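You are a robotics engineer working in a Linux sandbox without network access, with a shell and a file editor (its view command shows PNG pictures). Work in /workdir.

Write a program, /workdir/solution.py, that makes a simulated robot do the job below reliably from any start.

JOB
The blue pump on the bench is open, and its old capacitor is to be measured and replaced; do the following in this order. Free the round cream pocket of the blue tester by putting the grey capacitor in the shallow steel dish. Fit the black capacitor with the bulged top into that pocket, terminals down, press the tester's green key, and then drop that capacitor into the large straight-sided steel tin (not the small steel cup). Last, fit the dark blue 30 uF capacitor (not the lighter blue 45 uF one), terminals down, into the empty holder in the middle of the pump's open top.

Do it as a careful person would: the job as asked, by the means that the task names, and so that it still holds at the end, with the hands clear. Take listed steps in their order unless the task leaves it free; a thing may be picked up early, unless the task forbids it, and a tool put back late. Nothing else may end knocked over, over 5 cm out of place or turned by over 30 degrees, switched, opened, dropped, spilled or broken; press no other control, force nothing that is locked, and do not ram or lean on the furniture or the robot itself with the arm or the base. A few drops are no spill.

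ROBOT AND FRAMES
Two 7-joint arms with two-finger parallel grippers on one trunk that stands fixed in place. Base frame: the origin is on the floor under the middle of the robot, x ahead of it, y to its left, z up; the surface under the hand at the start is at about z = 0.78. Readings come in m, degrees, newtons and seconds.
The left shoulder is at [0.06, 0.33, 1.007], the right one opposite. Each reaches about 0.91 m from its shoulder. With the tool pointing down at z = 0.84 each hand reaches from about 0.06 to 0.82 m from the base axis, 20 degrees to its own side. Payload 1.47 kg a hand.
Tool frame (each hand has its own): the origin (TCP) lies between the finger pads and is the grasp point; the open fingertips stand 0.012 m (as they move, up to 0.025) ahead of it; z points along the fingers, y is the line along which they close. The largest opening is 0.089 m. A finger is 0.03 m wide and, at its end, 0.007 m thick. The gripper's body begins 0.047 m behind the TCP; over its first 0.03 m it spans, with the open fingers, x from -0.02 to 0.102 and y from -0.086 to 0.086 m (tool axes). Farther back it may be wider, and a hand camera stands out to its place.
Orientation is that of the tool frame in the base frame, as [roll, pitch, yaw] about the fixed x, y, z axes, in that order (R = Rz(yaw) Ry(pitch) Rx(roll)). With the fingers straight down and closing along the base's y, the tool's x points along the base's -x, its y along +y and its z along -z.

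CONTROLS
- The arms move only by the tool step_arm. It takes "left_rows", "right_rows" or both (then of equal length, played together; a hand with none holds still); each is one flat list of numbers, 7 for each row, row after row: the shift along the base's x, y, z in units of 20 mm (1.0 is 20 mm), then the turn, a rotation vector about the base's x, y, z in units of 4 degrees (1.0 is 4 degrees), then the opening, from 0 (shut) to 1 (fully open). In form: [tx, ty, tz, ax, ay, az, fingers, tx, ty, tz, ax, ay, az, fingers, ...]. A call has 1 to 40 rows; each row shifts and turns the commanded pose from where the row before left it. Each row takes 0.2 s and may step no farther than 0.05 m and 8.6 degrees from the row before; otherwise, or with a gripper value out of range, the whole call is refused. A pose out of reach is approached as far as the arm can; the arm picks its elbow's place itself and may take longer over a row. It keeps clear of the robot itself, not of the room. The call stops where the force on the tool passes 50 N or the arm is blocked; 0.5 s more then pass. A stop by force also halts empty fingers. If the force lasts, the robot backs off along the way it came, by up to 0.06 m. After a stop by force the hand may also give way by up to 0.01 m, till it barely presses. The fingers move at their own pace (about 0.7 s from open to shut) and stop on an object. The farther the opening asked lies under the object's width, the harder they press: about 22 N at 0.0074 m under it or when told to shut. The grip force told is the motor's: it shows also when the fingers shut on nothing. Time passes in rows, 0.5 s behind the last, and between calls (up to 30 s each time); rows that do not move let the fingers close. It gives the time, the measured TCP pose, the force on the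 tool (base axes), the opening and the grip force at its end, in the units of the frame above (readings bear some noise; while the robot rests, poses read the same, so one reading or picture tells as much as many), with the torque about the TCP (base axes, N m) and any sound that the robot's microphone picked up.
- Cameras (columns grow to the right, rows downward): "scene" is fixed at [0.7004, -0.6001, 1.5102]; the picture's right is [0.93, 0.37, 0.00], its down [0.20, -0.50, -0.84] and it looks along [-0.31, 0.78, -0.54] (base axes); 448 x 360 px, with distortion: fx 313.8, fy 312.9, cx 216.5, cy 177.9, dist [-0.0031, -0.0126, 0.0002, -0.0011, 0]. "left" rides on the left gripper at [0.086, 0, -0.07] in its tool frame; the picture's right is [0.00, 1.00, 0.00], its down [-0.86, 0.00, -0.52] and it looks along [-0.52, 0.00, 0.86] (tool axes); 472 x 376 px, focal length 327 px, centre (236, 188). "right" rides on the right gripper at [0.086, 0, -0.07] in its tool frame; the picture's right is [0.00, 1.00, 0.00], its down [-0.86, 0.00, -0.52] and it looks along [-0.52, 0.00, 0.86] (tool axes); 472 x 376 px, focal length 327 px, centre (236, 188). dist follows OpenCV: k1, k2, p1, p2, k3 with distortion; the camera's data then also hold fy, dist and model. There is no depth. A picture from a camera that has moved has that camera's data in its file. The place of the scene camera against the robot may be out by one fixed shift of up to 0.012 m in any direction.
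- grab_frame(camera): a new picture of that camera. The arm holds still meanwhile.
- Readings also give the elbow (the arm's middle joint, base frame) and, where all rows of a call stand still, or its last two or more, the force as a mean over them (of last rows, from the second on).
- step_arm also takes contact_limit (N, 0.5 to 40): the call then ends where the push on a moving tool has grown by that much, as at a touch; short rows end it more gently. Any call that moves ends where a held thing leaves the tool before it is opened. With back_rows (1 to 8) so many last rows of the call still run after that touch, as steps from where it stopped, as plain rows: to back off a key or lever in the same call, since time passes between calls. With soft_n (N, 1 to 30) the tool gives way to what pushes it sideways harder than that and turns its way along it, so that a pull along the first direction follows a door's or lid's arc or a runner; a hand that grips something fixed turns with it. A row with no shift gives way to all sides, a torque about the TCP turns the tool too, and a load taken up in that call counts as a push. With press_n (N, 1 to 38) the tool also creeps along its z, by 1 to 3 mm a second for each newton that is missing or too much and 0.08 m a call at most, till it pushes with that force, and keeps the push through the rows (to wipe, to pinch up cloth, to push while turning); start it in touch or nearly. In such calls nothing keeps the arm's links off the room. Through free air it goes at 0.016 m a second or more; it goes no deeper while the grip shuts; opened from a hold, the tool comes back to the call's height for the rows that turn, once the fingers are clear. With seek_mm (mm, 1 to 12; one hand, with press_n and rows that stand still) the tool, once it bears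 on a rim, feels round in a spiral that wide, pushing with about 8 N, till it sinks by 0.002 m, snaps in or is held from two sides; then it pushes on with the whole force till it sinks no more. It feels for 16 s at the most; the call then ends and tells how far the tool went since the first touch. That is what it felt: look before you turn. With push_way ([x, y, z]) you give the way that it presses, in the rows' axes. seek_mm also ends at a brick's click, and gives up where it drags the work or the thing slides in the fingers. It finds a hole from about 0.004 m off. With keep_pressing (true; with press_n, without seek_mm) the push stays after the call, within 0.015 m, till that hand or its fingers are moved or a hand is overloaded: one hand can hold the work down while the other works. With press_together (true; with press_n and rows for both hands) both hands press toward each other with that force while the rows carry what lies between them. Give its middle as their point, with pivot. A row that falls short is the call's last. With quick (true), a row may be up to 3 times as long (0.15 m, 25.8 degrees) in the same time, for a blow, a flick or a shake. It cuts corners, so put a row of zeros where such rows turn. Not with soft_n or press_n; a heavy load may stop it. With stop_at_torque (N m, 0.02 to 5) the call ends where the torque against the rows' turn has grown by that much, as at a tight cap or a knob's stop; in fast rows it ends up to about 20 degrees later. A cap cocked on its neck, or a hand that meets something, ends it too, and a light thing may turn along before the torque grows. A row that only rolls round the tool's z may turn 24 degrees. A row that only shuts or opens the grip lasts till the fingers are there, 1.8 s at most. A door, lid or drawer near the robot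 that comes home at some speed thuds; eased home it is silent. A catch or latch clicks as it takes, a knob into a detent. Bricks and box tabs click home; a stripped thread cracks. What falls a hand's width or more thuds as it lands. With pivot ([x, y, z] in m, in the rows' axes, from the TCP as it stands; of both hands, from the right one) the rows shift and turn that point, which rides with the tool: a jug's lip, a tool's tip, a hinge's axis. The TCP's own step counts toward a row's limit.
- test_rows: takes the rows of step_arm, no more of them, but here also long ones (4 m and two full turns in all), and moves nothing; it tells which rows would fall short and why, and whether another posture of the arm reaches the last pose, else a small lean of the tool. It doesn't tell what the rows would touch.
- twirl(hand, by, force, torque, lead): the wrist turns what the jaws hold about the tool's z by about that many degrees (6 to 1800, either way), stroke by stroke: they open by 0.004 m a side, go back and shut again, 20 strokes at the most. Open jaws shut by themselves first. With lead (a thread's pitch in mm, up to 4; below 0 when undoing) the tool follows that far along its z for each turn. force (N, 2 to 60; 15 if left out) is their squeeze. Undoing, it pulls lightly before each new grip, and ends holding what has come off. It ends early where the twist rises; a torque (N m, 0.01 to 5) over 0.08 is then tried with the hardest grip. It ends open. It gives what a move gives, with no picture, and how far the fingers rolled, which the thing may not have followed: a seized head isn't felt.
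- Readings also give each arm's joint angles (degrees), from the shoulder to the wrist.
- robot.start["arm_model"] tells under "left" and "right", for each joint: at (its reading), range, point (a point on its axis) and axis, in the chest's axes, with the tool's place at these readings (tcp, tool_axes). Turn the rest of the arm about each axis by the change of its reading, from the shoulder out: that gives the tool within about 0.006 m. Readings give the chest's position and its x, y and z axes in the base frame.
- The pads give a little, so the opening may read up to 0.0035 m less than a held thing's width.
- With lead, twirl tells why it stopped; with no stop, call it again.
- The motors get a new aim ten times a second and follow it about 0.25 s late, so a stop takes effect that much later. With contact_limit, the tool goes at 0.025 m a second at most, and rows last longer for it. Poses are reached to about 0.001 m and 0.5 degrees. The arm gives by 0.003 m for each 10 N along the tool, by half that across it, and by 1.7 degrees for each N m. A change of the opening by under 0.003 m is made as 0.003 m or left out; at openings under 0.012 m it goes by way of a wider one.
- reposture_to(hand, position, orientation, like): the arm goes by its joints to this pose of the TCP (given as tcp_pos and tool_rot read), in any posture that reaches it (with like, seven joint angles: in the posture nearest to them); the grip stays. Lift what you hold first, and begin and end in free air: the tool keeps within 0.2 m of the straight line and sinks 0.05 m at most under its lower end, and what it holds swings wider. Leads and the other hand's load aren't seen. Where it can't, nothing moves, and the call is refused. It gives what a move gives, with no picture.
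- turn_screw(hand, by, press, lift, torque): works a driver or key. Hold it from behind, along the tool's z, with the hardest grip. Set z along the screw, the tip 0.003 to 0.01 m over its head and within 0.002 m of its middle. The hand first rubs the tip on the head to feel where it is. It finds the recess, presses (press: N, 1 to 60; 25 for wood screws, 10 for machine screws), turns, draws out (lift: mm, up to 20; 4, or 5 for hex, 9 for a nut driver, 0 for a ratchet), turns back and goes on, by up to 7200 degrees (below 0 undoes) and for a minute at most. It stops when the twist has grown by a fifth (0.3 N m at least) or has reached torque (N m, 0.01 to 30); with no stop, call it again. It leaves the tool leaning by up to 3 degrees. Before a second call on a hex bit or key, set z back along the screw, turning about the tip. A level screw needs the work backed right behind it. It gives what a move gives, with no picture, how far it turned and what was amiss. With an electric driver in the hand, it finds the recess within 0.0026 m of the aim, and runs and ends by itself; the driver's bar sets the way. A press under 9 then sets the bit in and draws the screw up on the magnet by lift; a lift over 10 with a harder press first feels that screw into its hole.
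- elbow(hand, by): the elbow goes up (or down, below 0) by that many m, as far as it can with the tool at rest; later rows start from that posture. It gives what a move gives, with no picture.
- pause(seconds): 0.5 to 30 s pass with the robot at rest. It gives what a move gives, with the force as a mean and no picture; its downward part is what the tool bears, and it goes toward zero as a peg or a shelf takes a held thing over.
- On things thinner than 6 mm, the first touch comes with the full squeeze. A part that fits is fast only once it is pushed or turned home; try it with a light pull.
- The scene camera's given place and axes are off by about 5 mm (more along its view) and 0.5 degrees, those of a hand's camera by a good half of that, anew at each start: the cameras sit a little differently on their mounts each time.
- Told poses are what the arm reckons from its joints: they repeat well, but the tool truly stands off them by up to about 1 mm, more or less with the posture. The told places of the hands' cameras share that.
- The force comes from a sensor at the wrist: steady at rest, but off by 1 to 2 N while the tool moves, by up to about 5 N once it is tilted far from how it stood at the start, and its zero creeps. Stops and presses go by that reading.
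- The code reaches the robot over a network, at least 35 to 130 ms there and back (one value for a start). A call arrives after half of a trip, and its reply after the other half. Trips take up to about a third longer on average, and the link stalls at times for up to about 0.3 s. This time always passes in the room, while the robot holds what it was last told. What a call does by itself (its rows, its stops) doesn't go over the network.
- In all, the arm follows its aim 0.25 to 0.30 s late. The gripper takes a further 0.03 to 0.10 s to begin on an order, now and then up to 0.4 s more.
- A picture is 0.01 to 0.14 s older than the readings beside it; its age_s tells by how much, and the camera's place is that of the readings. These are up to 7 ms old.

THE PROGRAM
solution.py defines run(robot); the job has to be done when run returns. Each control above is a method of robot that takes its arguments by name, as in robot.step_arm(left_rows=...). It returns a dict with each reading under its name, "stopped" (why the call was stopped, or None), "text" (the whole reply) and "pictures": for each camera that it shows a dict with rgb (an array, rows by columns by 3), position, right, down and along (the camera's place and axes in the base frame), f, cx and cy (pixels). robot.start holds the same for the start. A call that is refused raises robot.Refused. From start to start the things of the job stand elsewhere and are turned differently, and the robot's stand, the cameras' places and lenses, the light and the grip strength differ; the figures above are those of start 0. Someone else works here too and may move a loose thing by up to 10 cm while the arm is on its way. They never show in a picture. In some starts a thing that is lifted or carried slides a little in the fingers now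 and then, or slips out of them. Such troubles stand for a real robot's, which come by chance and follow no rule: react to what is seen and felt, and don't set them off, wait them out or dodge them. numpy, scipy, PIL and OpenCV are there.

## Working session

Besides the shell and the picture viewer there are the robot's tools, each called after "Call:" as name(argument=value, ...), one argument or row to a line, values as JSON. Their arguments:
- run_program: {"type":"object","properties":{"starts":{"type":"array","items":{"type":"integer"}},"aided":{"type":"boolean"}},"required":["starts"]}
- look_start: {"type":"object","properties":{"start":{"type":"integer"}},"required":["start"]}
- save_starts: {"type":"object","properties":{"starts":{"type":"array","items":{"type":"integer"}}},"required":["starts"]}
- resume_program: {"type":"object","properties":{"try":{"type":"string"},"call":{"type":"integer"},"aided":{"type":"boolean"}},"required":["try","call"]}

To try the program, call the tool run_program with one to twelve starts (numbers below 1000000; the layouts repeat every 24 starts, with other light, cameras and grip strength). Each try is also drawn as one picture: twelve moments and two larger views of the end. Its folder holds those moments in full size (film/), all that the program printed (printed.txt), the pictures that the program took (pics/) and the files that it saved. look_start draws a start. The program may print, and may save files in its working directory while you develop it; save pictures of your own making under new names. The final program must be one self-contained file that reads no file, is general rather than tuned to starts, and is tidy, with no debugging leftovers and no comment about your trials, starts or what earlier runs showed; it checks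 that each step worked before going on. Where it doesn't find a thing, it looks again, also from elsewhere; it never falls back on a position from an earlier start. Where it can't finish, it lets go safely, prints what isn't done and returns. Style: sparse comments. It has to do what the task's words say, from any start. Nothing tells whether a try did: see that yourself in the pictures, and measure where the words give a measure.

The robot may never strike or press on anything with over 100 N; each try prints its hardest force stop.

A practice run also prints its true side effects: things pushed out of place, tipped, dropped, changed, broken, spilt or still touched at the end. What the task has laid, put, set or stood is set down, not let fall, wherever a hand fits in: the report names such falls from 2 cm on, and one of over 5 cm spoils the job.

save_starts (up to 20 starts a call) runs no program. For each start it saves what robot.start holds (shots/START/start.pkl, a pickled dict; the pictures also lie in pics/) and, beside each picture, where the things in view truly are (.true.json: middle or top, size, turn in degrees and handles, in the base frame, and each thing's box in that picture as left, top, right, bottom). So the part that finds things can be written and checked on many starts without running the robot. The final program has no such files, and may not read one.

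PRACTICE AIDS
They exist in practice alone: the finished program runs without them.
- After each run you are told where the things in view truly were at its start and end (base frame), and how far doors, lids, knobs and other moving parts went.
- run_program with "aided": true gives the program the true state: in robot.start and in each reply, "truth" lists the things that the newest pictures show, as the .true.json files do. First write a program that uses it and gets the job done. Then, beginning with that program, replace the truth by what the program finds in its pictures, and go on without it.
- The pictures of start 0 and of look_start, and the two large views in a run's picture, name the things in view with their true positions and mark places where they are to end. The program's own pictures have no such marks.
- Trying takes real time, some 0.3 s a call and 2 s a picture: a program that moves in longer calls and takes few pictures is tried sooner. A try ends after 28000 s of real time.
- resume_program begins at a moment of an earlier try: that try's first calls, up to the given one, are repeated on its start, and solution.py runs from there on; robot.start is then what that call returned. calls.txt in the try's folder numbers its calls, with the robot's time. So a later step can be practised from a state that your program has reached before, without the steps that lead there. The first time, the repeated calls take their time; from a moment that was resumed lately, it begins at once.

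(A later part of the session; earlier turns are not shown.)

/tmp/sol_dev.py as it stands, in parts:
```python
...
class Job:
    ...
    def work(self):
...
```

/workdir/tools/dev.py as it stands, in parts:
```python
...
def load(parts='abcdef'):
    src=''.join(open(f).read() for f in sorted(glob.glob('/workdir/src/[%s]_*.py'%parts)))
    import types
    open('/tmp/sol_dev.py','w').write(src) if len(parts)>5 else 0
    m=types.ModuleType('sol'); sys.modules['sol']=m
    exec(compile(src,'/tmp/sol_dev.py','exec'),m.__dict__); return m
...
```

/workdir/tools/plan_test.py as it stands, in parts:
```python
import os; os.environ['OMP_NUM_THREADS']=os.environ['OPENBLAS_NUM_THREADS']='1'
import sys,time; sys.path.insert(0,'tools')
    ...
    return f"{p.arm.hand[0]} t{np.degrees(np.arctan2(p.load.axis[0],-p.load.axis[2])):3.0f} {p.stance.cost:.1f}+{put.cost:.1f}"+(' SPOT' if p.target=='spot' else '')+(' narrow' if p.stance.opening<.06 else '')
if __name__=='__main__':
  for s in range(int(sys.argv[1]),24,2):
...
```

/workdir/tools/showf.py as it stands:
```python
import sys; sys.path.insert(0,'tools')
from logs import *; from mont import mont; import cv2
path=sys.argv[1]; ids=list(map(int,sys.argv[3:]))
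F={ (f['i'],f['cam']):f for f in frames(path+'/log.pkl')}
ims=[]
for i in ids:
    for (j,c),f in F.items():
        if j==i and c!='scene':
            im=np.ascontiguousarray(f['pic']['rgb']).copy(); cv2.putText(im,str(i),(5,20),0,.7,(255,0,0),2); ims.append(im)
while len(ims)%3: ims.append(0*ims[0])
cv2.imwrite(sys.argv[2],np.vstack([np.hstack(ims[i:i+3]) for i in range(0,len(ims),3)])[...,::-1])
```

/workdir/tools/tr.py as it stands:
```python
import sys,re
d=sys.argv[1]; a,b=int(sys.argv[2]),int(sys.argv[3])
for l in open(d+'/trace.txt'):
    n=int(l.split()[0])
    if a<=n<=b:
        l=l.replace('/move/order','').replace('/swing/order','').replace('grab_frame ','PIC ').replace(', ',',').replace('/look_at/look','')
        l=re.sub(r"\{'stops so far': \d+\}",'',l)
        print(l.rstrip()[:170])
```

Call:
run_program(
  starts=[0,1,2,3,4,5,6,7],
  aided=true,
)

```text
start 0: the program ran to its end; ended at 751 s after 597 calls; force stops 0; side effects: pressed on bench with the arm or base; picture: runs/017_start0/film.png
truly, at the start (base frame, m): grey used capacitor middle [0.65, 0.065, 0.843], turned -90.0 degrees; nut dish middle [0.393, -0.124, 0.801], turned -157.0 degrees; bulged capacitor middle [0.477, 0.111, 0.825], turned -15.0 degrees; pocket of the capacitor tester top [0.65, 0.065, 0.801], turned -90.0 degrees; green test key middle [0.65, -0.03, 0.836], slid to -0.0 (shut 0.0, open 0.004); scrap tin middle [0.257, 0.345, 0.825], turned 114.0 degrees; new dark blue thirty microfarad capacitor middle [0.464, 0.181, 0.822], turned 154.0 degrees; blue pump cord middle [0.596, 0.241, 0.923]; blue submersible pump middle [0.548, 0.351, 0.947], turned -90.0 degrees
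truly, at the end (base frame, m): grey used capacitor middle [0.393, -0.123, 0.836], turned -149.0 degrees; nut dish middle [0.393, -0.124, 0.801], turned -157.0 degrees; bulged capacitor middle [0.304, 0.189, 0.825], turned -108.0 degrees; pocket of the capacitor tester top [0.65, 0.065, 0.801], turned -90.0 degrees; green test key middle [0.65, -0.03, 0.836], slid to -0.0 (shut 0.0, open 0.004); scrap tin middle [0.257, 0.345, 0.825], turned 114.0 degrees; new dark blue thirty microfarad capacitor middle [0.464, 0.181, 0.822], turned 154.0 degrees
truly, parts that move: green test key slides from 0 (shut) to 4 (open) mm: -0 at the start, -0 to 3.5 on the way, -0 at the end; orange breaker lever turns from -32 (shut) to 32 (open) degrees: -32 at the start, -32 to -32 on the way, -32 at the end; blue pump impeller turns from 0 (shut) to 360 (open) degrees: 0 at the start, 0 to 0 on the way, 0 at the end; right bench drawer slides from 0 (shut) to 330 (open) mm: 0 at the start, 0 to 0 on the way, 0 at the end
ing moved
486 reposture_to REFUSED it found no way there; nothing moved
488 reposture_to REFUSED it found no way there; nothing moved
490 reposture_to REFUSED it found no way there; nothing moved
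491 reposture_to REFUSED it found no way there; nothing moved
493 reposture_to REFUSED it found no way there; nothing moved
the tin was not where it had been
498 reposture_to REFUSED it found no way there; nothing moved
506 reposture_to REFUSED it found no way there; nothing moved
508 reposture_to REFUSED it found no way there; nothing moved
509 reposture_to REFUSED it found no way there; nothing moved
511 reposture_to REFUSED it found no way there; nothing moved
513 reposture_to REFUSED it found no way there; nothing moved
514 reposture_to REFUSED it found no way there; nothing moved
516 reposture_to REFUSED it found no way there; nothing moved
the tin was not where it had been
521 reposture_to REFUSED it found no way there; nothing moved
529 reposture_to REFUSED it found no way there; nothing moved
531 reposture_to REFUSED it found no way there; nothing moved
532 reposture_to REFUSED it found no way there; nothing moved
534 reposture_to REFUSED it found no way there; nothing moved
536 reposture_to REFUSED it found no way there; nothing moved
537 reposture_to REFUSED it found no way there; nothing moved
539 reposture_to REFUSED it found no way there; nothing moved
the tin was not where it had been
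544 reposture_to REFUSED it found no way there; nothing moved
552 reposture_to REFUSED it found no way there; nothing moved
554 reposture_to REFUSED it found no way there; nothing moved
555 reposture_to REFUSED it found no way there; nothing moved
557 reposture_to REFUSED it found no way there; nothing moved
559 reposture_to REFUSED it found no way there; nothing moved
560 reposture_to REFUSED it found no way there; nothing moved
562 reposture_to REFUSED it found no way there; nothing moved
the tin was not where it had been
567 reposture_to REFUSED it found no way there; nothing moved
575 reposture_to REFUSED it found no way there; nothing moved
577 reposture_to REFUSED it found no way there; nothing moved
579 reposture_to REFUSED it found no way there; nothing moved
580 reposture_to REFUSED it found no way there; nothing moved
582 reposture_to REFUSED it found no way there; nothing moved
the tin was not where it had been
Giving up: the black capacitor does not get into the tin.
Not done: drop the black capacitor into the tin; fit the dark blue capacitor into the pump.

start 1: the program ran to its end; ended at 314 s after 172 calls; force stops 0; side effects: none; picture: runs/017_start1/film.png
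truly, at the start (base frame, m): grey used capacitor middle [0.65, -0.135, 0.843], turned -90.0 degrees; nut dish middle [0.323, -0.287, 0.801], turned 3.0 degrees; bulged capacitor middle [0.475, -0.119, 0.825], turned 122.0 degrees; pocket of the capacitor tester top [0.65, -0.135, 0.801], turned -90.0 degrees; green test key middle [0.65, -0.23, 0.836], slid to -0.0 (shut 0.0, open 0.004); scrap tin middle [0.293, 0.092, 0.825], turned 159.0 degrees; new dark blue thirty microfarad capacitor middle [0.424, -0.029, 0.822], turned -119.0 degrees; blue submersible pump middle [0.548, 0.151, 0.947], turned -90.0 degrees; blue pump cord middle [0.596, 0.041, 0.923]
truly, at the end (base frame, m): grey used capacitor middle [0.323, -0.288, 0.836], turned 15.0 degrees; nut dish middle [0.323, -0.287, 0.801], turned 3.0 degrees; bulged capacitor middle [0.302, 0.089, 0.829], turned 114.0 degrees; pocket of the capacitor tester top [0.65, -0.135, 0.801], turned -90.0 degrees; green test key middle [0.65, -0.23, 0.836], slid to -0.0 (shut 0.0, open 0.004); scrap tin middle [0.293, 0.092, 0.825], turned 159.0 degrees; new dark blue thirty microfarad capacitor middle [0.55, 0.19, 1.091], turned -90.0 degrees
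truly, parts that move: green test key slides from 0 (shut) to 4 (open) mm: -0 at the start, -0 to 3.6 on the way, -0 at the end; orange breaker lever turns from -32 (shut) to 32 (open) degrees: -32 at the start, -32 to -32 on the way, -32 at the end; right bench drawer slides from 0 (shut) to 330 (open) mm: 0 at the start, 0 to 0 on the way, 0 at the end; blue pump impeller turns from 0 (shut) to 360 (open) degrees: 0 at the start, 0 to 0 on the way, 0 at the end
INJECTED grey [ 0.649 -0.136  0.911]
the grey capacitor slipped out of the fingers
The job is done.

start 2: the program ran to its end; ended at 245 s after 120 calls; force stops 0; side effects: none; picture: runs/017_start2/film.png
truly, at the start (base frame, m): grey used capacitor middle [0.8, 0.215, 0.843], turned -90.0 degrees; nut dish middle [0.501, 0.011, 0.801], turned -99.0 degrees; bulged capacitor middle [0.501, 0.179, 0.825], turned 90.0 degrees; pocket of the capacitor tester top [0.8, 0.215, 0.801], turned -90.0 degrees; green test key middle [0.8, 0.12, 0.836], slid to -0.0 (shut 0.0, open 0.004); scrap tin middle [0.437, 0.508, 0.825], turned -55.0 degrees; new dark blue thirty microfarad capacitor middle [0.571, 0.372, 0.822], turned 90.0 degrees; blue pump capacitor holder top [0.7, 0.54, 1.049], turned -90.0 degrees
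truly, at the end (base frame, m): grey used capacitor middle [0.502, 0.01, 0.836], turned -113.0 degrees; nut dish middle [0.501, 0.011, 0.801], turned -99.0 degrees; bulged capacitor middle [0.8, 0.215, 0.846], turned 100.0 degrees; pocket of the capacitor tester top [0.8, 0.215, 0.801], turned -90.0 degrees; green test key middle [0.8, 0.12, 0.836], slid to -0.0 (shut 0.0, open 0.004); scrap tin middle [0.437, 0.508, 0.825], turned -55.0 degrees; new dark blue thirty microfarad capacitor middle [0.571, 0.372, 0.822], turned 90.0 degrees; blue pump capacitor holder top [0.7, 0.54, 1.049], turned -90.0 degrees
truly, parts that move: green test key slides from 0 (shut) to 4 (open) mm: -0 at the start, -0 to 3.6 on the way, -0 at the end; blue pump impeller turns from 0 (shut) to 360 (open) degrees: 0 at the start, 0 to 0 on the way, 0 at the end; right bench drawer slides from 0 (shut) to 330 (open) mm: 0 at the start, 0 to 0 on the way, 0 at the end
INJECTED black2 [0.801 0.216 0.911]
the black capacitor slipped out of the fingers
Giving up: the black capacitor cannot be found.
Not done: drop the black capacitor into the tin; fit the dark blue capacitor into the pump.

start 3: the program ran to its end; ended at 241 s after 151 calls; force stops 0; side effects: none; picture: runs/017_start3/film.png
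truly, at the start (base frame, m): grey used capacitor middle [0.7, 0.215, 0.843], turned -90.0 degrees; nut dish middle [0.565, 0.045, 0.801], turned -99.0 degrees; bulged capacitor middle [0.564, 0.222, 0.825], turned -35.0 degrees; pocket of the capacitor tester top [0.7, 0.215, 0.801], turned -90.0 degrees; green test key middle [0.7, 0.12, 0.836], slid to -0.0 (shut 0.0, open 0.004); scrap tin middle [0.322, 0.533, 0.825], turned -108.0 degrees; new dark blue thirty microfarad capacitor middle [0.417, 0.389, 0.822], turned -77.0 degrees
truly, at the end (base frame, m): grey used capacitor middle [0.565, 0.045, 0.836], turned -109.0 degrees; nut dish middle [0.565, 0.045, 0.801], turned -99.0 degrees; bulged capacitor middle [0.346, 0.533, 0.832], turned -10.0 degrees; pocket of the capacitor tester top [0.7, 0.215, 0.801], turned -90.0 degrees; green test key middle [0.7, 0.12, 0.836], slid to -0.0 (shut 0.0, open 0.004); scrap tin middle [0.324, 0.533, 0.825], turned -108.0 degrees; new dark blue thirty microfarad capacitor middle [0.601, 0.54, 1.091], turned -41.0 degrees
truly, parts that move: green test key slides from 0 (shut) to 4 (open) mm: -0 at the start, -0 to 4 on the way, -0 at the end; orange breaker lever turns from -32 (shut) to 32 (open) degrees: -32 at the start, -32 to -32 on the way, -32 at the end; blue pump impeller turns from 0 (shut) to 360 (open) degrees: 0 at the start, 0 to 0 on the way, 0 at the end; right bench drawer slides from 0 (shut) to 330 (open) mm: 0 at the start, 0 to 0 on the way, 0 at the end
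INJECTED grey [0.699 0.214 0.91 ]
the grey capacitor slipped out of the fingers
INJECTED black2 [0.701 0.214 0.881]
the black capacitor slipped out of the fingers
The job is done.

start 4: the program ran to its end; ended at 310 s after 106 calls; force stops 0; side effects: none; picture: runs/017_start4/film.png
truly, at the start (base frame, m): grey used capacitor middle [0.85, -0.035, 0.843], turned -90.0 degrees; nut dish middle [0.524, -0.199, 0.801], turned 116.0 degrees; bulged capacitor middle [0.633, -0.024, 0.825], turned 35.0 degrees; pocket of the capacitor tester top [0.85, -0.035, 0.801], turned -90.0 degrees; green test key middle [0.85, -0.13, 0.836], slid to -0.0 (shut 0.0, open 0.004); scrap tin middle [0.464, 0.341, 0.825], turned 167.0 degrees; new dark blue thirty microfarad capacitor middle [0.524, 0.125, 0.822], turned 65.0 degrees
truly, at the end (base frame, m): grey used capacitor middle [0.53, -0.206, 0.836], turned -18.0 degrees; nut dish middle [0.524, -0.199, 0.801], turned 116.0 degrees; bulged capacitor middle [0.633, -0.024, 0.825], turned 35.0 degrees; pocket of the capacitor tester top [0.85, -0.035, 0.801], turned -90.0 degrees; green test key middle [0.85, -0.13, 0.836], slid to -0.0 (shut 0.0, open 0.004); scrap tin middle [0.464, 0.341, 0.825], turned 167.0 degrees; new dark blue thirty microfarad capacitor middle [0.524, 0.125, 0.822], turned 65.0 degrees
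truly, parts that move: green test key slides from 0 (shut) to 4 (open) mm: -0 at the start, -0 to -0 on the way, -0 at the end; blue pump impeller turns from 0 (shut) to 360 (open) degrees: 0 at the start, 0 to 0 on the way, 0 at the end; right bench drawer slides from 0 (shut) to 330 (open) mm: 0 at the start, 0 to 0 on the way, 0 at the end
INJECTED grey [ 0.469 -0.214  0.905]
the grey capacitor slipped out of the fingers
the grey capacitor is not where it was
the grey capacitor is not where it was
Giving up: the grey capacitor cannot be grasped where it is.
Not done: put the grey capacitor in the dish; fit the black capacitor into the tester; press the green key; drop the black capacitor into the tin; fit the dark blue capacitor into the pump.

start 5: the program ran to its end; ended at 267 s after 162 calls; force stops 0; side effects: none; picture: runs/017_start5/film.png
truly, at the start (base frame, m): grey used capacitor middle [0.65, -0.135, 0.843], turned -90.0 degrees; nut dish middle [0.416, -0.336, 0.801], turned -87.0 degrees; bulged capacitor middle [0.431, -0.185, 0.825], turned -177.0 degrees; pocket of the capacitor tester top [0.65, -0.135, 0.801], turned -90.0 degrees; green test key middle [0.65, -0.23, 0.836], slid to -0.0 (shut 0.0, open 0.004); scrap tin middle [0.346, 0.15, 0.825], turned -52.0 degrees; new dark blue thirty microfarad capacitor middle [0.397, 0.028, 0.822], turned -109.0 degrees; blue pump capacitor holder top [0.55, 0.19, 1.049], turned -90.0 degrees; blue submersible pump middle [0.548, 0.151, 0.947], turned -90.0 degrees; blue pump cord middle [0.596, 0.041, 0.923]
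truly, at the end (base frame, m): grey used capacitor middle [0.416, -0.337, 0.836], turned -164.0 degrees; nut dish middle [0.416, -0.336, 0.801], turned -87.0 degrees; bulged capacitor middle [0.366, 0.157, 0.829], turned 85.0 degrees; pocket of the capacitor tester top [0.65, -0.135, 0.801], turned -90.0 degrees; green test key middle [0.65, -0.23, 0.836], slid to -0.0 (shut 0.0, open 0.004); scrap tin middle [0.346, 0.15, 0.825], turned -52.0 degrees; new dark blue thirty microfarad capacitor middle [0.551, 0.19, 1.091], turned -21.0 degrees
truly, parts that move: green test key slides from 0 (shut) to 4 (open) mm: -0 at the start, -0 to 3.7 on the way, -0 at the end; orange breaker lever turns from -32 (shut) to 32 (open) degrees: -32 at the start, -32 to -32 on the way, -32 at the end; blue pump impeller turns from 0 (shut) to 360 (open) degrees: 0 at the start, 0 to 0 on the way, 0 at the end
INJECTED grey [ 0.65  -0.134  0.88 ]
the grey capacitor slipped out of the fingers
INJECTED black [ 0.599 -0.141  0.905]
the black capacitor slipped out of the fingers
The job is done.

start 6: the program ran to its end; ended at 522 s after 241 calls; force stops 0; side effects: none; picture: runs/017_start6/film.png
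truly, at the start (base frame, m): grey used capacitor middle [0.7, 0.115, 0.843], turned -90.0 degrees; nut dish middle [0.527, -0.114, 0.801], turned 121.0 degrees; bulged capacitor middle [0.487, 0.036, 0.825], turned 174.0 degrees; pocket of the capacitor tester top [0.7, 0.115, 0.801], turned -90.0 degrees; green test key middle [0.7, 0.02, 0.836], slid to -0.0 (shut 0.0, open 0.004); scrap tin middle [0.374, 0.434, 0.825], turned -127.0 degrees; new dark blue thirty microfarad capacitor middle [0.432, 0.171, 0.822], turned 71.0 degrees; blue pump capacitor holder top [0.6, 0.44, 1.049], turned -90.0 degrees
truly, at the end (base frame, m): grey used capacitor middle [0.527, -0.115, 0.836], turned -123.0 degrees; nut dish middle [0.527, -0.114, 0.801], turned 121.0 degrees; bulged capacitor middle [0.378, 0.429, 0.829], turned -79.0 degrees; pocket of the capacitor tester top [0.7, 0.115, 0.801], turned -90.0 degrees; green test key middle [0.7, 0.02, 0.836], slid to -0.0 (shut 0.0, open 0.004); scrap tin middle [0.375, 0.433, 0.825], turned -127.0 degrees; new dark blue thirty microfarad capacitor middle [0.6, 0.44, 1.091], turned 112.0 degrees
truly, parts that move: green test key slides from 0 (shut) to 4 (open) mm: -0 at the start, -0 to 4 on the way, -0 at the end; orange breaker lever turns from -32 (shut) to 32 (open) degrees: -32 at the start, -32 to -32 on the way, -32 at the end; blue pump impeller turns from 0 (shut) to 360 (open) degrees: 0 at the start, 0 to 0 on the way, 0 at the end; right bench drawer slides from 0 (shut) to 330 (open) mm: 0 at the start, 0 to 0 on the way, 0 at the end
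INJECTED black [0.487 0.036 0.907]
the black capacitor slipped out of the fingers
the black capacitor slipped out of the fingers
the black capacitor slipped out of the fingers
INJECTED black2 [0.7   0.114 0.91 ]
the black capacitor slipped out of the fingers
The job is done.

start 7: the program ran to its end; ended at 341 s after 198 calls; force stops 0; side effects: none; picture: runs/017_start7/film.png
truly, at the start (base frame, m): grey used capacitor middle [0.75, 0.165, 0.843], turned -90.0 degrees; nut dish middle [0.517, -0.028, 0.801], turned -162.0 degrees; bulged capacitor middle [0.438, 0.156, 0.825], turned 10.0 degrees; pocket of the capacitor tester top [0.75, 0.165, 0.801], turned -90.0 degrees; green test key middle [0.75, 0.07, 0.836], slid to -0.0 (shut 0.0, open 0.004); scrap tin middle [0.374, 0.528, 0.825], turned -76.0 degrees; new dark blue thirty microfarad capacitor middle [0.478, 0.312, 0.822], turned 28.0 degrees
truly, at the end (base frame, m): grey used capacitor middle [0.518, -0.029, 0.836], turned -120.0 degrees; nut dish middle [0.517, -0.028, 0.801], turned -162.0 degrees; bulged capacitor middle [0.397, 0.532, 0.832], turned 92.0 degrees; pocket of the capacitor tester top [0.75, 0.165, 0.801], turned -90.0 degrees; green test key middle [0.75, 0.07, 0.836], slid to -0.0 (shut 0.0, open 0.004); scrap tin middle [0.375, 0.528, 0.825], turned -76.0 degrees; new dark blue thirty microfarad capacitor middle [0.651, 0.491, 1.091], turned 89.0 degrees
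truly, parts that move: green test key slides from 0 (shut) to 4 (open) mm: -0 at the start, -0 to 3.6 on the way, -0 at the end; blue pump impeller turns from 0 (shut) to 360 (open) degrees: 0 at the start, 0 to 0 on the way, 0 at the end; right bench drawer slides from 0 (shut) to 330 (open) mm: 0 at the start, 0 to 0 on the way, 0 at the end
INJECTED grey [0.75  0.165 0.911]
the grey capacitor slipped out of the fingers
INJECTED blue [0.479 0.313 0.907]
the blue capacitor slipped out of the fingers
The job is done.
```

```bash
cd /workdir && head -40 runs/017_start0/printed.txt; python tools/tr.py runs/017_start0 60 200
```

```text
INJECTED grey [0.65  0.064 0.911]
the grey capacitor slipped out of the fingers
INJECTED black2 [0.653 0.066 0.882]
the black capacitor slipped out of the fingers
the black capacitor does not go down into the tin
176 reposture_to REFUSED it found no way there; nothing moved
177 reposture_to REFUSED it found no way there; nothing moved
179 reposture_to REFUSED it found no way there; nothing moved
181 reposture_to REFUSED it found no way there; nothing moved
183 reposture_to REFUSED it found no way there; nothing moved
184 reposture_to REFUSED it found no way there; nothing moved
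185 reposture_to REFUSED it found no way there; nothing moved
187 reposture_to REFUSED it found no way there; nothing moved
189 reposture_to REFUSED it found no way there; nothing moved
190 reposture_to REFUSED it found no way there; nothing moved
192 reposture_to REFUSED it found no way there; nothing moved
194 reposture_to REFUSED it found no way there; nothing moved
195 reposture_to REFUSED it found no way there; nothing moved
196 reposture_to REFUSED it found no way there; nothing moved
197 reposture_to REFUSED it found no way there; nothing moved
199 reposture_to REFUSED it found no way there; nothing moved
201 reposture_to REFUSED it found no way there; nothing moved
202 reposture_to REFUSED it found no way there; nothing moved
204 reposture_to REFUSED it found no way there; nothing moved
206 reposture_to REFUSED it found no way there; nothing moved
207 reposture_to REFUSED it found no way there; nothing moved
208 reposture_to REFUSED it found no way there; nothing moved
210 reposture_to REFUSED it found no way there; nothing moved
212 reposture_to REFUSED it found no way there; nothing moved
213 reposture_to REFUSED it found no way there; nothing moved
215 reposture_to REFUSED it found no way there; nothing moved
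217 reposture_to REFUSED it found no way there; nothing moved
218 reposture_to REFUSED it found no way there; nothing moved
219 reposture_to REFUSED it found no way there; nothing moved
220 reposture_to REFUSED it found no way there; nothing moved
no view from here: a move was cut short: stopped in row 5 (right hand): the arm was blocked (forearm on something outside); the commanded pose is now the measured one
225 reposture_to REFUSED it found no way there; nothing moved
227 reposture_to REFUSED it found no way there; nothing moved
229 reposture_to REFUSED it found no way there; nothing moved
230 reposture_to REFUSED it found no way there; nothing moved
60 118.9 swing/_inj/order l [0.4772,0.1118,0.9448] [-179.9,-9.9,-75.1] F [-0.1,0.0,0.6] o 0.0887 0.1
61 PIC transfer/pick/look left #61
62 119.9 move/_inj/order l [0.4771,0.1116,0.9068] [-179.9,-9.9,-75.1] F [0.1,-0.1,0.6] o 0.0661 0.1
63 122.9 move/_inj/order l [0.4769,0.1115,0.8466] [180.0,-9.9,-75.1] F [-0.1,0.3,0.6] o 0.0661 0.0
64 PIC transfer/pick/look left #64
65 124.4 move/_inj/order l [0.4765,0.1114,0.847] [-179.9,-9.9,-75.1] F [-0.6,0.0,0.7] o 0.0403 21.4
66 PIC transfer/pick/look left #66
67 127.0 move/_inj/order l [0.4772,0.1119,0.9457] [-179.9,-9.9,-75.1] F [0.0,-0.1,-0.7] o 0.0403 22.0
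68 128.3 move/_inj/order l [0.4773,0.1116,0.9759] [-179.9,-9.9,-75.1] F [-0.4,-0.2,-0.6] o 0.0403 21.7
69 130.2 swing/_inj/order l [0.6215,0.0749,0.9721] [-179.8,-11.1,-24.2] F [-0.1,0.1,-0.9] o 0.0403 21.9
70 PIC transfer/put/look left #70
71 131.3 move/_inj/order l [0.6511,0.0652,0.9716] [-179.8,-11.0,-24.4] F [-0.2,0.2,-0.5] o 0.0403 21.8
72 134.2 move/_inj/order l [0.6508,0.0652,0.9137] [-179.8,-11.0,-24.4] F [-0.3,-0.4,-0.6] o 0.0403 21.7
73 PIC transfer/put/look left #73
74 135.3 move/_inj/order l [0.6513,0.065,0.9075] [179.9,-10.8,-24.3] F [-0.1,-0.2,-0.7] o 0.0403 21.9
75 137.9 move/_inj/order l [0.6516,0.0647,0.8678] [179.9,-10.8,-24.3] F [0.1,-0.3,0.0] o 0.0403 22.5 CONTACT
76 139.1 move/_inj/order l [0.6516,0.0648,0.8678] [179.9,-10.8,-24.3] F [-0.3,-0.5,0.4] o 0.0655 0.0
77 140.9 move/_inj/order l [0.6512,0.0652,0.9824] [179.8,-10.8,-24.3] F [0.0,-0.3,0.2] o 0.0655 0.1
78 PIC <lambda>/transfer/look left #78
79 144.4 swing/_inj/order l [0.6563,-0.0366,0.9638] [-179.9,-10.2,-31.7] F [-0.2,0.1,0.3] o 0.0655 0.0
80 146.4 move/_inj/order l [0.6563,-0.0366,0.9638] [-179.9,-10.2,-31.7] F [-0.2,0.0,0.6] o 0.0887 0.1
81 PIC press_key left #81
82 148.3 move/_inj/order l [0.6563,-0.0367,0.9633] [-179.9,-10.2,-31.7] F [-0.1,-0.1,0.5] o 0.0 16.3
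83 150.0 swing/_inj/order l [0.6595,-0.0353,0.9295] [-179.9,-9.8,-31.2] F [-0.2,0.1,0.4] o 0.0 16.7
84 152.0 move/_inj/order l [0.6592,-0.0344,0.8783] [-179.9,-9.8,-31.2] F [-0.1,0.0,0.5] o 0.0 16.0
85 153.4 move/_inj/order l [0.6597,-0.0351,0.8682] [-179.9,-9.8,-31.2] F [0.0,-0.3,1.3] o 0.0 16.2 CONTACT
86 154.4 move/_inj/order l [0.6597,-0.0351,0.8681] [-179.9,-9.8,-31.2] F [-1.7,0.8,4.4] o 0.0 16.2
87 155.4 move/_inj/order l [0.6596,-0.0351,0.8681] [-179.8,-10.0,-31.2] F [-2.0,1.8,7.9] o 0.0 15.9
88 156.4 move/_inj/order l [0.6596,-0.035,0.8679] [-179.9,-10.1,-31.2] F [-1.9,1.2,10.4] o 0.0 15.7
89 157.4 move/_inj/order l [0.6595,-0.035,0.8675] [-179.9,-10.3,-31.2] F [-1.7,0.2,12.5] o 0.0 16.0
90 158.4 move/_inj/order l [0.6592,-0.035,0.8666] [-179.9,-10.4,-31.2] F [-1.7,1.4,15.2] o 0.0 15.9
91 159.4 move/_inj/order l [0.6594,-0.035,0.8661] [-179.9,-10.4,-31.2] F [-3.0,2.0,17.6] o 0.0 16.1
92 160.4 move/_inj/order l [0.6594,-0.0347,0.8656] [-179.9,-10.6,-31.2] F [-3.6,1.8,20.7] o 0.0 15.6  {'heard': 'click'}
93 161.4 move/_inj/order l [0.6593,-0.0347,0.8652] [-179.8,-10.7,-31.2] F [-3.0,2.7,22.9] o 0.0 15.4
94 162.4 move/_inj/order l [0.6593,-0.0346,0.8646] [-179.9,-10.9,-31.2] F [-3.3,2.0,25.5] o 0.0 15.8
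95 164.0 move/_inj/order l [0.6579,-0.0342,0.9278] [-179.9,-9.8,-31.2] F [-0.2,0.0,0.4] o 0.0 16.7
96 168.9 swing/_inj/order l [0.5975,0.289,1.15] [179.7,-12.4,-4.3] F [0.1,-0.2,0.1] o 0.0 16.5
97 171.6 swing/_inj/order l [0.2279,0.5293,1.3] [179.8,-19.9,49.8] F [-0.3,-0.2,0.2] o 0.0 16.2
98 174.0 swing/_inj/order r [0.564,-0.4038,1.2377] [-179.9,-20.1,-10.5] F [0.2,0.7,-0.1] o 0.0887 0.1
99 175.7 swing/_inj/order r [0.6487,0.0626,1.039] [-180.0,-19.9,30.2] F [-0.2,0.8,-0.2] o 0.0887 0.1
100 PIC pick right #100
101 178.7 swing/_inj/order r [0.6519,0.0659,0.9476] [-179.9,-20.1,30.0] F [-0.2,0.5,0.0] o 0.0887 0.1
102 PIC transfer/pick/look right #102
103 180.4 move/_inj/order r [0.6517,0.0647,0.9278] [-179.9,-20.0,30.0] F [-0.4,0.2,0.1] o 0.0661 0.1
104 183.4 move/_inj/order r [0.6515,0.0646,0.8674] [-179.9,-20.0,30.1] F [-0.2,0.7,-0.2] o 0.0661 0.0
105 PIC transfer/pick/look right #105
106 184.9 move/_inj/order r [0.6516,0.0647,0.8679] [-179.9,-20.1,30.0] F [-0.1,0.6,-0.2] o 0.0403 21.8
107 PIC transfer/pick/look right #107
108 187.1 move/_inj/order r [0.6518,0.0653,0.948] [-179.9,-20.0,30.0] F [-0.2,0.7,-1.2] o 0.0403 21.7
109 189.2 lift_clear/move/_inj r [0.6528,0.0641,0.952] [-179.9,-20.2,29.9] F [0.3,-0.3,3.6] o 0.0 18.1
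110 190.4 move/_inj/order r [0.6513,0.0651,0.9778] [-179.9,-20.0,30.0] F [0.2,0.8,-0.6] o 0.0 17.7
111 193.0 move/_inj/order r [0.6515,0.0652,0.978] [-179.9,-20.0,30.0] F [0.1,0.6,-0.6] o 0.0 17.8
112 194.5 swing/_inj/order r [0.6211,0.0444,1.1163] [-180.0,-31.0,33.8] F [-0.3,0.7,-0.6] o 0.0 17.9
113 196.1 move/_inj/order r [0.6211,0.0448,1.1164] [-180.0,-31.0,33.8] F [0.1,0.7,-0.8] o 0.0887 0.2
114 PIC tour right #114
115 206.2 swing/_inj/order r [0.6392,-0.1428,1.0069] [179.9,-30.9,18.1] F [0.0,0.8,-0.7] o 0.0887 0.1
116 PIC find_capacitor right #116
117 209.6 swing/_inj/order r [0.7033,0.0077,1.2022] [179.8,-39.9,27.6] F [0.0,1.5,-0.7] o 0.0887 0.1
118 PIC find_capacitor right #118
119 213.7 swing/_inj/order r [0.4268,0.0399,1.1154] [-179.9,-31.1,45.1] F [-0.2,0.6,-0.6] o 0.0887 0.2
120 PIC tour right #120
121 223.4 swing/_inj/order r [0.4836,-0.0147,1.2562] [-179.8,-30.9,36.6] F [-0.3,1.0,-0.4] o 0.0887 0.0
122 PIC find_capacitor right #122
123 227.5 swing/_inj/order r [0.4555,-0.3759,1.2915] [-179.9,-25.6,-6.4] F [-0.1,0.5,-0.4] o 0.0887 0.1
124 229.9 swing/_inj/order r [0.2272,-0.5291,1.2999] [179.7,-20.2,-50.0] F [0.0,0.4,-0.1] o 0.0887 0.1
125 231.9 swing/_inj/order l [0.7161,0.2419,1.1147] [-179.7,-31.0,-7.6] F [-0.5,-0.2,1.0] o 0.0 16.6
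126 234.3 move/_inj/order l [0.7153,0.2428,1.1153] [-179.8,-31.1,-7.5] F [-0.3,-0.3,0.8] o 0.0887 0.1
127 PIC tour left #127
128 245.8 swing/_inj/order l [0.227,0.5291,1.3005] [179.9,-20.3,50.2] F [-0.3,0.0,1.0] o 0.0887 0.1
129 248.3 swing/_inj/order r [0.5921,-0.4225,1.1925] [179.6,-25.6,-9.9] F [-0.1,0.6,-0.7] o 0.0887 0.2
130 250.6 swing/_inj/order r [0.6829,0.0222,0.9568] [179.8,-30.8,29.4] F [-0.1,0.9,-0.5] o 0.0887 0.0
131 PIC find_capacitor right #131
132 254.6 swing/_inj/order r [0.7034,0.0436,0.9707] [-179.8,-20.1,30.2] F [0.0,0.9,-0.5] o 0.0887 0.1
133 PIC find_capacitor right #133
134 262.5 swing/_inj/order r [0.6964,0.0381,0.9451] [179.9,-16.2,34.5] F [0.0,0.4,-0.2] o 0.0887 0.0
135 PIC transfer/pick/look right #135
136 263.5 move/_inj/order r [0.6962,0.0384,0.9186] [179.8,-16.8,34.5] F [-0.1,0.6,0.1] o 0.0661 0.0
137 266.5 move/_inj/order r [0.6964,0.0384,0.8585] [179.8,-16.8,34.5] F [-0.3,0.7,0.2] o 0.0661 0.2
138 PIC transfer/pick/look right #138
139 268.0 move/_inj/order r [0.6975,0.0377,0.8627] [179.7,-17.0,34.4] F [-0.2,0.0,3.9] o 0.04 21.8
140 PIC transfer/pick/look right #140
141 270.4 move/_inj/order r [0.6962,0.0385,0.9448] [179.7,-16.7,34.3] F [-0.3,0.6,-1.4] o 0.04 22.1
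142 271.9 move/_inj/order r [0.6961,0.0382,0.9951] [179.7,-16.7,34.3] F [0.0,0.4,-1.2] o 0.04 21.9
143 273.8 swing/_inj/order r [0.5757,0.0773,1.0006] [-179.8,-23.6,38.3] F [-0.1,0.8,-1.3] o 0.04 22.1
144 275.6 swing/_inj/order r [0.2142,0.1952,0.9409] [-180.0,-44.0,73.6] F [-0.3,1.5,-1.4] o 0.04 21.9
145 PIC transfer/put/look right #145
146 277.3 move/_inj/order r [0.2277,0.2442,0.9409] [179.9,-44.1,73.5] F [0.4,1.4,-1.7] o 0.04 21.7
147 278.9 move/_inj/order r [0.228,0.2444,0.9184] [179.8,-44.0,73.5] F [0.6,1.5,-1.4] o 0.04 21.8
148 PIC transfer/put/look right #148
149 280.0 move/_inj/order r [0.2285,0.2434,0.9115] [179.8,-44.1,73.5] F [0.2,1.5,-1.5] o 0.04 21.7
150 281.3 move/_inj/order r [0.2283,0.2438,0.9051] [179.9,-44.3,73.4] F [0.3,1.4,-1.5] o 0.04 21.5 CONTACT
151 PIC transfer/put/look right #151
152 286.6 move/_inj/order r [0.2284,0.2439,0.9418] [179.9,-44.3,73.4] F [0.4,1.3,-1.4] o 0.04 21.5
153 287.5 swing/_inj/order r [0.2902,0.1724,0.9409] [-179.7,-42.9,65.1] F [-0.3,1.2,-1.6] o 0.04 21.5
154 PIC transfer/put/look right #154
155 288.6 move/_inj/order r [0.2851,0.175,0.9413] [-179.7,-42.8,65.7] F [-5.0,3.3,-2.2] o 0.04 21.7
156 293.8 move/_inj/order r [0.2904,0.1727,0.8277] [-179.9,-42.9,65.3] F [0.1,1.2,-1.5] o 0.04 21.8
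157 PIC transfer/put/look right #157
158 295.0 move/_inj/order r [0.2903,0.1727,0.821] [179.9,-41.9,65.5] F [0.3,1.1,-1.4] o 0.04 21.9
159 296.2 move/_inj/order r [0.291,0.1733,0.8179] [179.9,-42.1,65.5] F [0.2,1.0,-1.5] o 0.04 21.5 CONTACT
160 297.6 move/_inj/order r [0.2909,0.1732,0.8178] [179.9,-42.1,65.5] F [0.2,1.2,-0.6] o 0.0664 0.0
161 299.6 move/_inj/order r [0.2906,0.1728,0.9509] [179.9,-42.1,65.4] F [0.2,1.3,-0.9] o 0.0664 0.0
162 PIC <lambda>/transfer/look right #162
163 319.5 swing/_inj/order r [0.3302,0.2236,0.9288] [-178.7,-12.8,64.3] F [-0.1,0.7,-0.3] o 0.0664 0.1
164 321.3 swing/_inj/order r [0.3207,0.1963,0.9445] [-172.2,15.7,67.6] F [0.2,0.3,0.0] o 0.0664 0.1
165 PIC transfer/pick/look right #165
166 322.9 move/_inj/order r [0.3116,0.1999,0.8718] [-172.2,15.7,67.6] F [0.3,0.1,0.0] o 0.0664 0.0
167 325.9 move/_inj/order r [0.3046,0.2033,0.8124] [-172.2,15.7,67.6] F [0.3,0.2,0.2] o 0.0664 0.0
168 PIC transfer/pick/look right #168
169 327.4 move/_inj/order r [0.3048,0.2033,0.8127] [-172.2,15.7,67.6] F [0.2,0.0,0.2] o 0.0403 22.0
170 PIC transfer/pick/look right #170
171 330.6 move/_inj/order r [0.3203,0.1952,0.9456] [-172.2,15.7,67.6] F [0.0,-0.1,-0.8] o 0.0403 21.6
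172 332.7 swing/_inj/order r [0.3207,0.195,1.07] [-179.9,-17.2,63.4] F [0.1,0.4,-1.4] o 0.0403 22.1
173 334.6 swing/_inj/order r [0.2942,0.2768,0.9703] [-179.7,-45.7,68.7] F [0.4,1.2,-1.8] o 0.0403 21.7
174 336.6 swing/_inj/order r [0.2182,0.2208,0.9493] [-179.6,-73.9,73.7] F [1.2,2.4,-1.8] o 0.0403 21.9
175 PIC transfer/put/look right #175
176 reposture_to REFUSED it found no way there; nothing moved
177 reposture_to REFUSED it found no way there; nothing moved
178 338.1 swing/_inj/order r [0.2235,0.2415,0.9562] [-179.5,-69.6,73.6] F [1.0,2.2,-1.7] o 0.0403 21.5
179 reposture_to REFUSED it found no way there; nothing moved
180 339.1 swing/_inj/order r [0.226,0.2499,0.9595] [-179.8,-67.4,73.9] F [0.9,1.9,-1.4] o 0.0403 21.5
181 reposture_to REFUSED it found no way there; nothing moved
182 339.9 move/_inj/order r [0.226,0.2501,0.96] [-179.8,-67.4,73.9] F [0.8,2.0,-1.5] o 0.0403 21.9
183 reposture_to REFUSED it found no way there; nothing moved
184 reposture_to REFUSED it found no way there; nothing moved
185 reposture_to REFUSED it found no way there; nothing moved
186 341.0 move/_inj/order r [0.226,0.2501,0.9599] [-179.8,-67.4,73.9] F [0.9,1.9,-1.5] o 0.0403 21.3
187 reposture_to REFUSED it found no way there; nothing moved
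188 341.9 move/_inj/order r [0.226,0.2501,0.9599] [-179.8,-67.4,73.9] F [1.0,1.8,-1.5] o 0.0403 22.0
189 reposture_to REFUSED it found no way there; nothing moved
190 reposture_to REFUSED it found no way there; nothing moved
191 342.9 move/_inj/order r [0.226,0.2501,0.9599] [-179.8,-67.4,73.9] F [0.8,1.9,-1.5] o 0.0403 22.1
192 reposture_to REFUSED it found no way there; nothing moved
193 343.9 move/_inj/order r [0.226,0.2501,0.9599] [-179.8,-67.4,73.9] F [0.9,1.8,-1.5] o 0.0403 21.8
194 reposture_to REFUSED it found no way there; nothing moved
195 reposture_to REFUSED it found no way there; nothing moved
196 reposture_to REFUSED it found no way there; nothing moved
197 reposture_to REFUSED it found no way there; nothing moved
198 345.2 move/_inj/order r [0.2204,0.2338,0.9385] [-178.9,-74.6,73.0] F [1.2,2.2,-1.7] o 0.0403 21.9
199 reposture_to REFUSED it found no way there; nothing moved
200 346.3 move/_inj/order r [0.2231,0.2435,0.9484] [-179.0,-71.0,73.1] F [0.8,2.1,-1.8] o 0.0403 21.7
```

View /workdir/runs/017_start0/film.png

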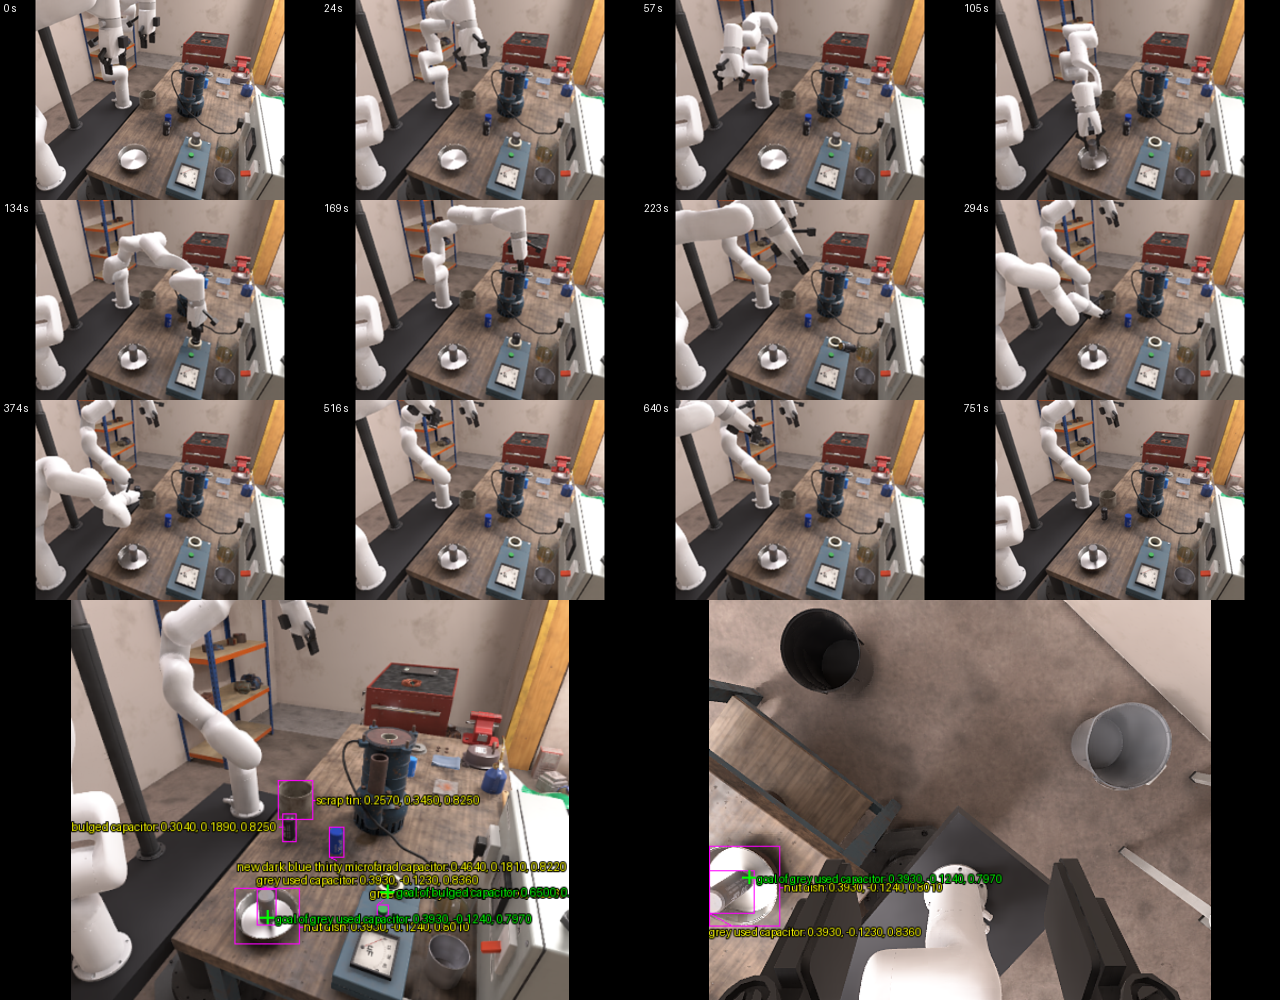

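```bash
cd /workdir && ls runs/017_start0 | head; cat tools/logs.py; cat > tools/replay.py <<'EOF'
"""replay(run, upto) -> job after the logged calls; uses the current src (same decisions as long as it is unchanged)"""
import os; os.environ['OMP_NUM_THREADS']=os.environ['OPENBLAS_NUM_THREADS']='1'
import sys; sys.path.insert(0,'/workdir/tools')
from dev import *
S=load('abcdef')
class End(Exception): pass
class Replay:
    class Refused(Exception): pass
    def __init__(s,path,upto,hook=None):
        s.log=[e for e in pickle.load(open(path+'/log.pkl','rb'))]; s.start=s.log[0][2]; s.i=0; s.upto=upto; s.hook=hook
    def __getattr__(s,name):
        def call(**kw):
            if s.hook: s.hook(s)
            s.i+=1
            while s.i<len(s.log) and s.log[s.i][3][:1]==['_inj']: s.i+=1
            if s.i>s.upto or s.i>=len(s.log): raise End
            n,k,r,st=s.log[s.i]
            if n!=name: print('DIVERGED',s.i,n,name); raise End
            return r
        return call
def replay(path,upto,hook=None):
    R=Replay(path,upto); J=S.Job(R); R.hook=hook and (lambda R:hook(R.i,J))
    try: J.work()
    except End: pass
    return J,R
if __name__=='__main__':
    last={}
    def hook(i,J):
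        now={**{k:tuple(v.round(3)) for k,v in J.bench.places.items()},**{k:tuple(np.r_[c.foot,c.axis].round(3)) for k,c in J.bench.capacitors.items()}}
        for k,v in now.items():
            if k not in last or np.abs(np.subtract(v,last[k])).max()>.003: print(i,k,np.array(v)); last[k]=v
        for k in list(last):
            if k not in now: print(i,k,'gone'); del last[k]
    replay(sys.argv[1],int(sys.argv[2]),hook)
EOF
python tools/replay.py runs/017_start0 165; python tools/showf.py runs/017_start0 v/a1.png 120 122 127 145 148 151
```

```text
calls.txt
film
film.png
log.pkl
pics
printed.txt
solution.py
trace.txt
import pickle,glob,numpy as np
def runs(pat='runs/00[4-9]_start*'):
    return [p for p in sorted(glob.glob(pat+'/log.pkl')) if '005_' not in p]
def frames(path):
    L=pickle.load(open(path,'rb')); last=dict(L[0][2]); out=[]
    for i,(name,kw,r,st) in enumerate(L):
        if 'left_tcp_pos' in r or 'right_tcp_pos' in r: last.update({k:v for k,v in r.items() if k not in('pictures','truth')})
        for cam,p in (r.get('pictures') or {}).items():
            T=r.get('truth',[]); T=T['things'] if isinstance(T,dict) else T
            out.append(dict(i=i,cam=cam,pic=p,read=dict(last),truth={t['name']:t for t in T},st='/'.join(st[2::-1]),start=L[0][2]))
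    return out
0 key [ 0.651 -0.033]
0 pocket [0.651 0.062]
5 holder [0.55  0.391]
5 dish [ 0.393 -0.125]
9 tin [0.26  0.345]
9 grey [0.651 0.062 0.801 0.    0.    1.   ]
9 black [0.48  0.108 0.779 0.    0.    1.   ]
9 blue [0.466 0.179 0.779 0.    0.    1.   ]
12 grey [0.651 0.065 0.801 0.    0.    1.   ]
12 black [0.477 0.111 0.778 0.    0.    1.   ]
12 blue [0.47  0.178 0.78  0.    0.    1.   ]
18 grey gone
the grey capacitor slipped out of the fingers
31 blue [0.464 0.182 0.78  0.    0.    1.   ]
35 grey [0.652 0.065 0.801 0.    0.    1.   ]
43 grey gone
53 grey [ 0.394 -0.124  0.793  0.     0.     1.   ]
65 black gone
70 pocket [0.651 0.065]
75 black [0.651 0.065 0.801 0.    0.    1.   ]
81 key [ 0.651 -0.03 ]
106 black gone
the black capacitor slipped out of the fingers
114 blue [0.46  0.185 0.78  0.    0.    1.   ]
120 dish [ 0.392 -0.121]
120 blue [0.463 0.184 0.781 0.    0.    1.   ]
133 black [ 0.684  0.03   0.853  0.727  0.504 -0.466]
135 black [ 0.684  0.03   0.852  0.735  0.5   -0.458]
139 black gone
145 tin [0.255 0.348]
the black capacitor does not go down into the tin
151 spot [0.305 0.205]
159 black [0.287 0.165 0.8   0.416 0.909 0.   ]
162 blue [0.46  0.183 0.78  0.    0.    1.   ]
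162 black [0.286 0.165 0.8   0.412 0.911 0.   ]
```

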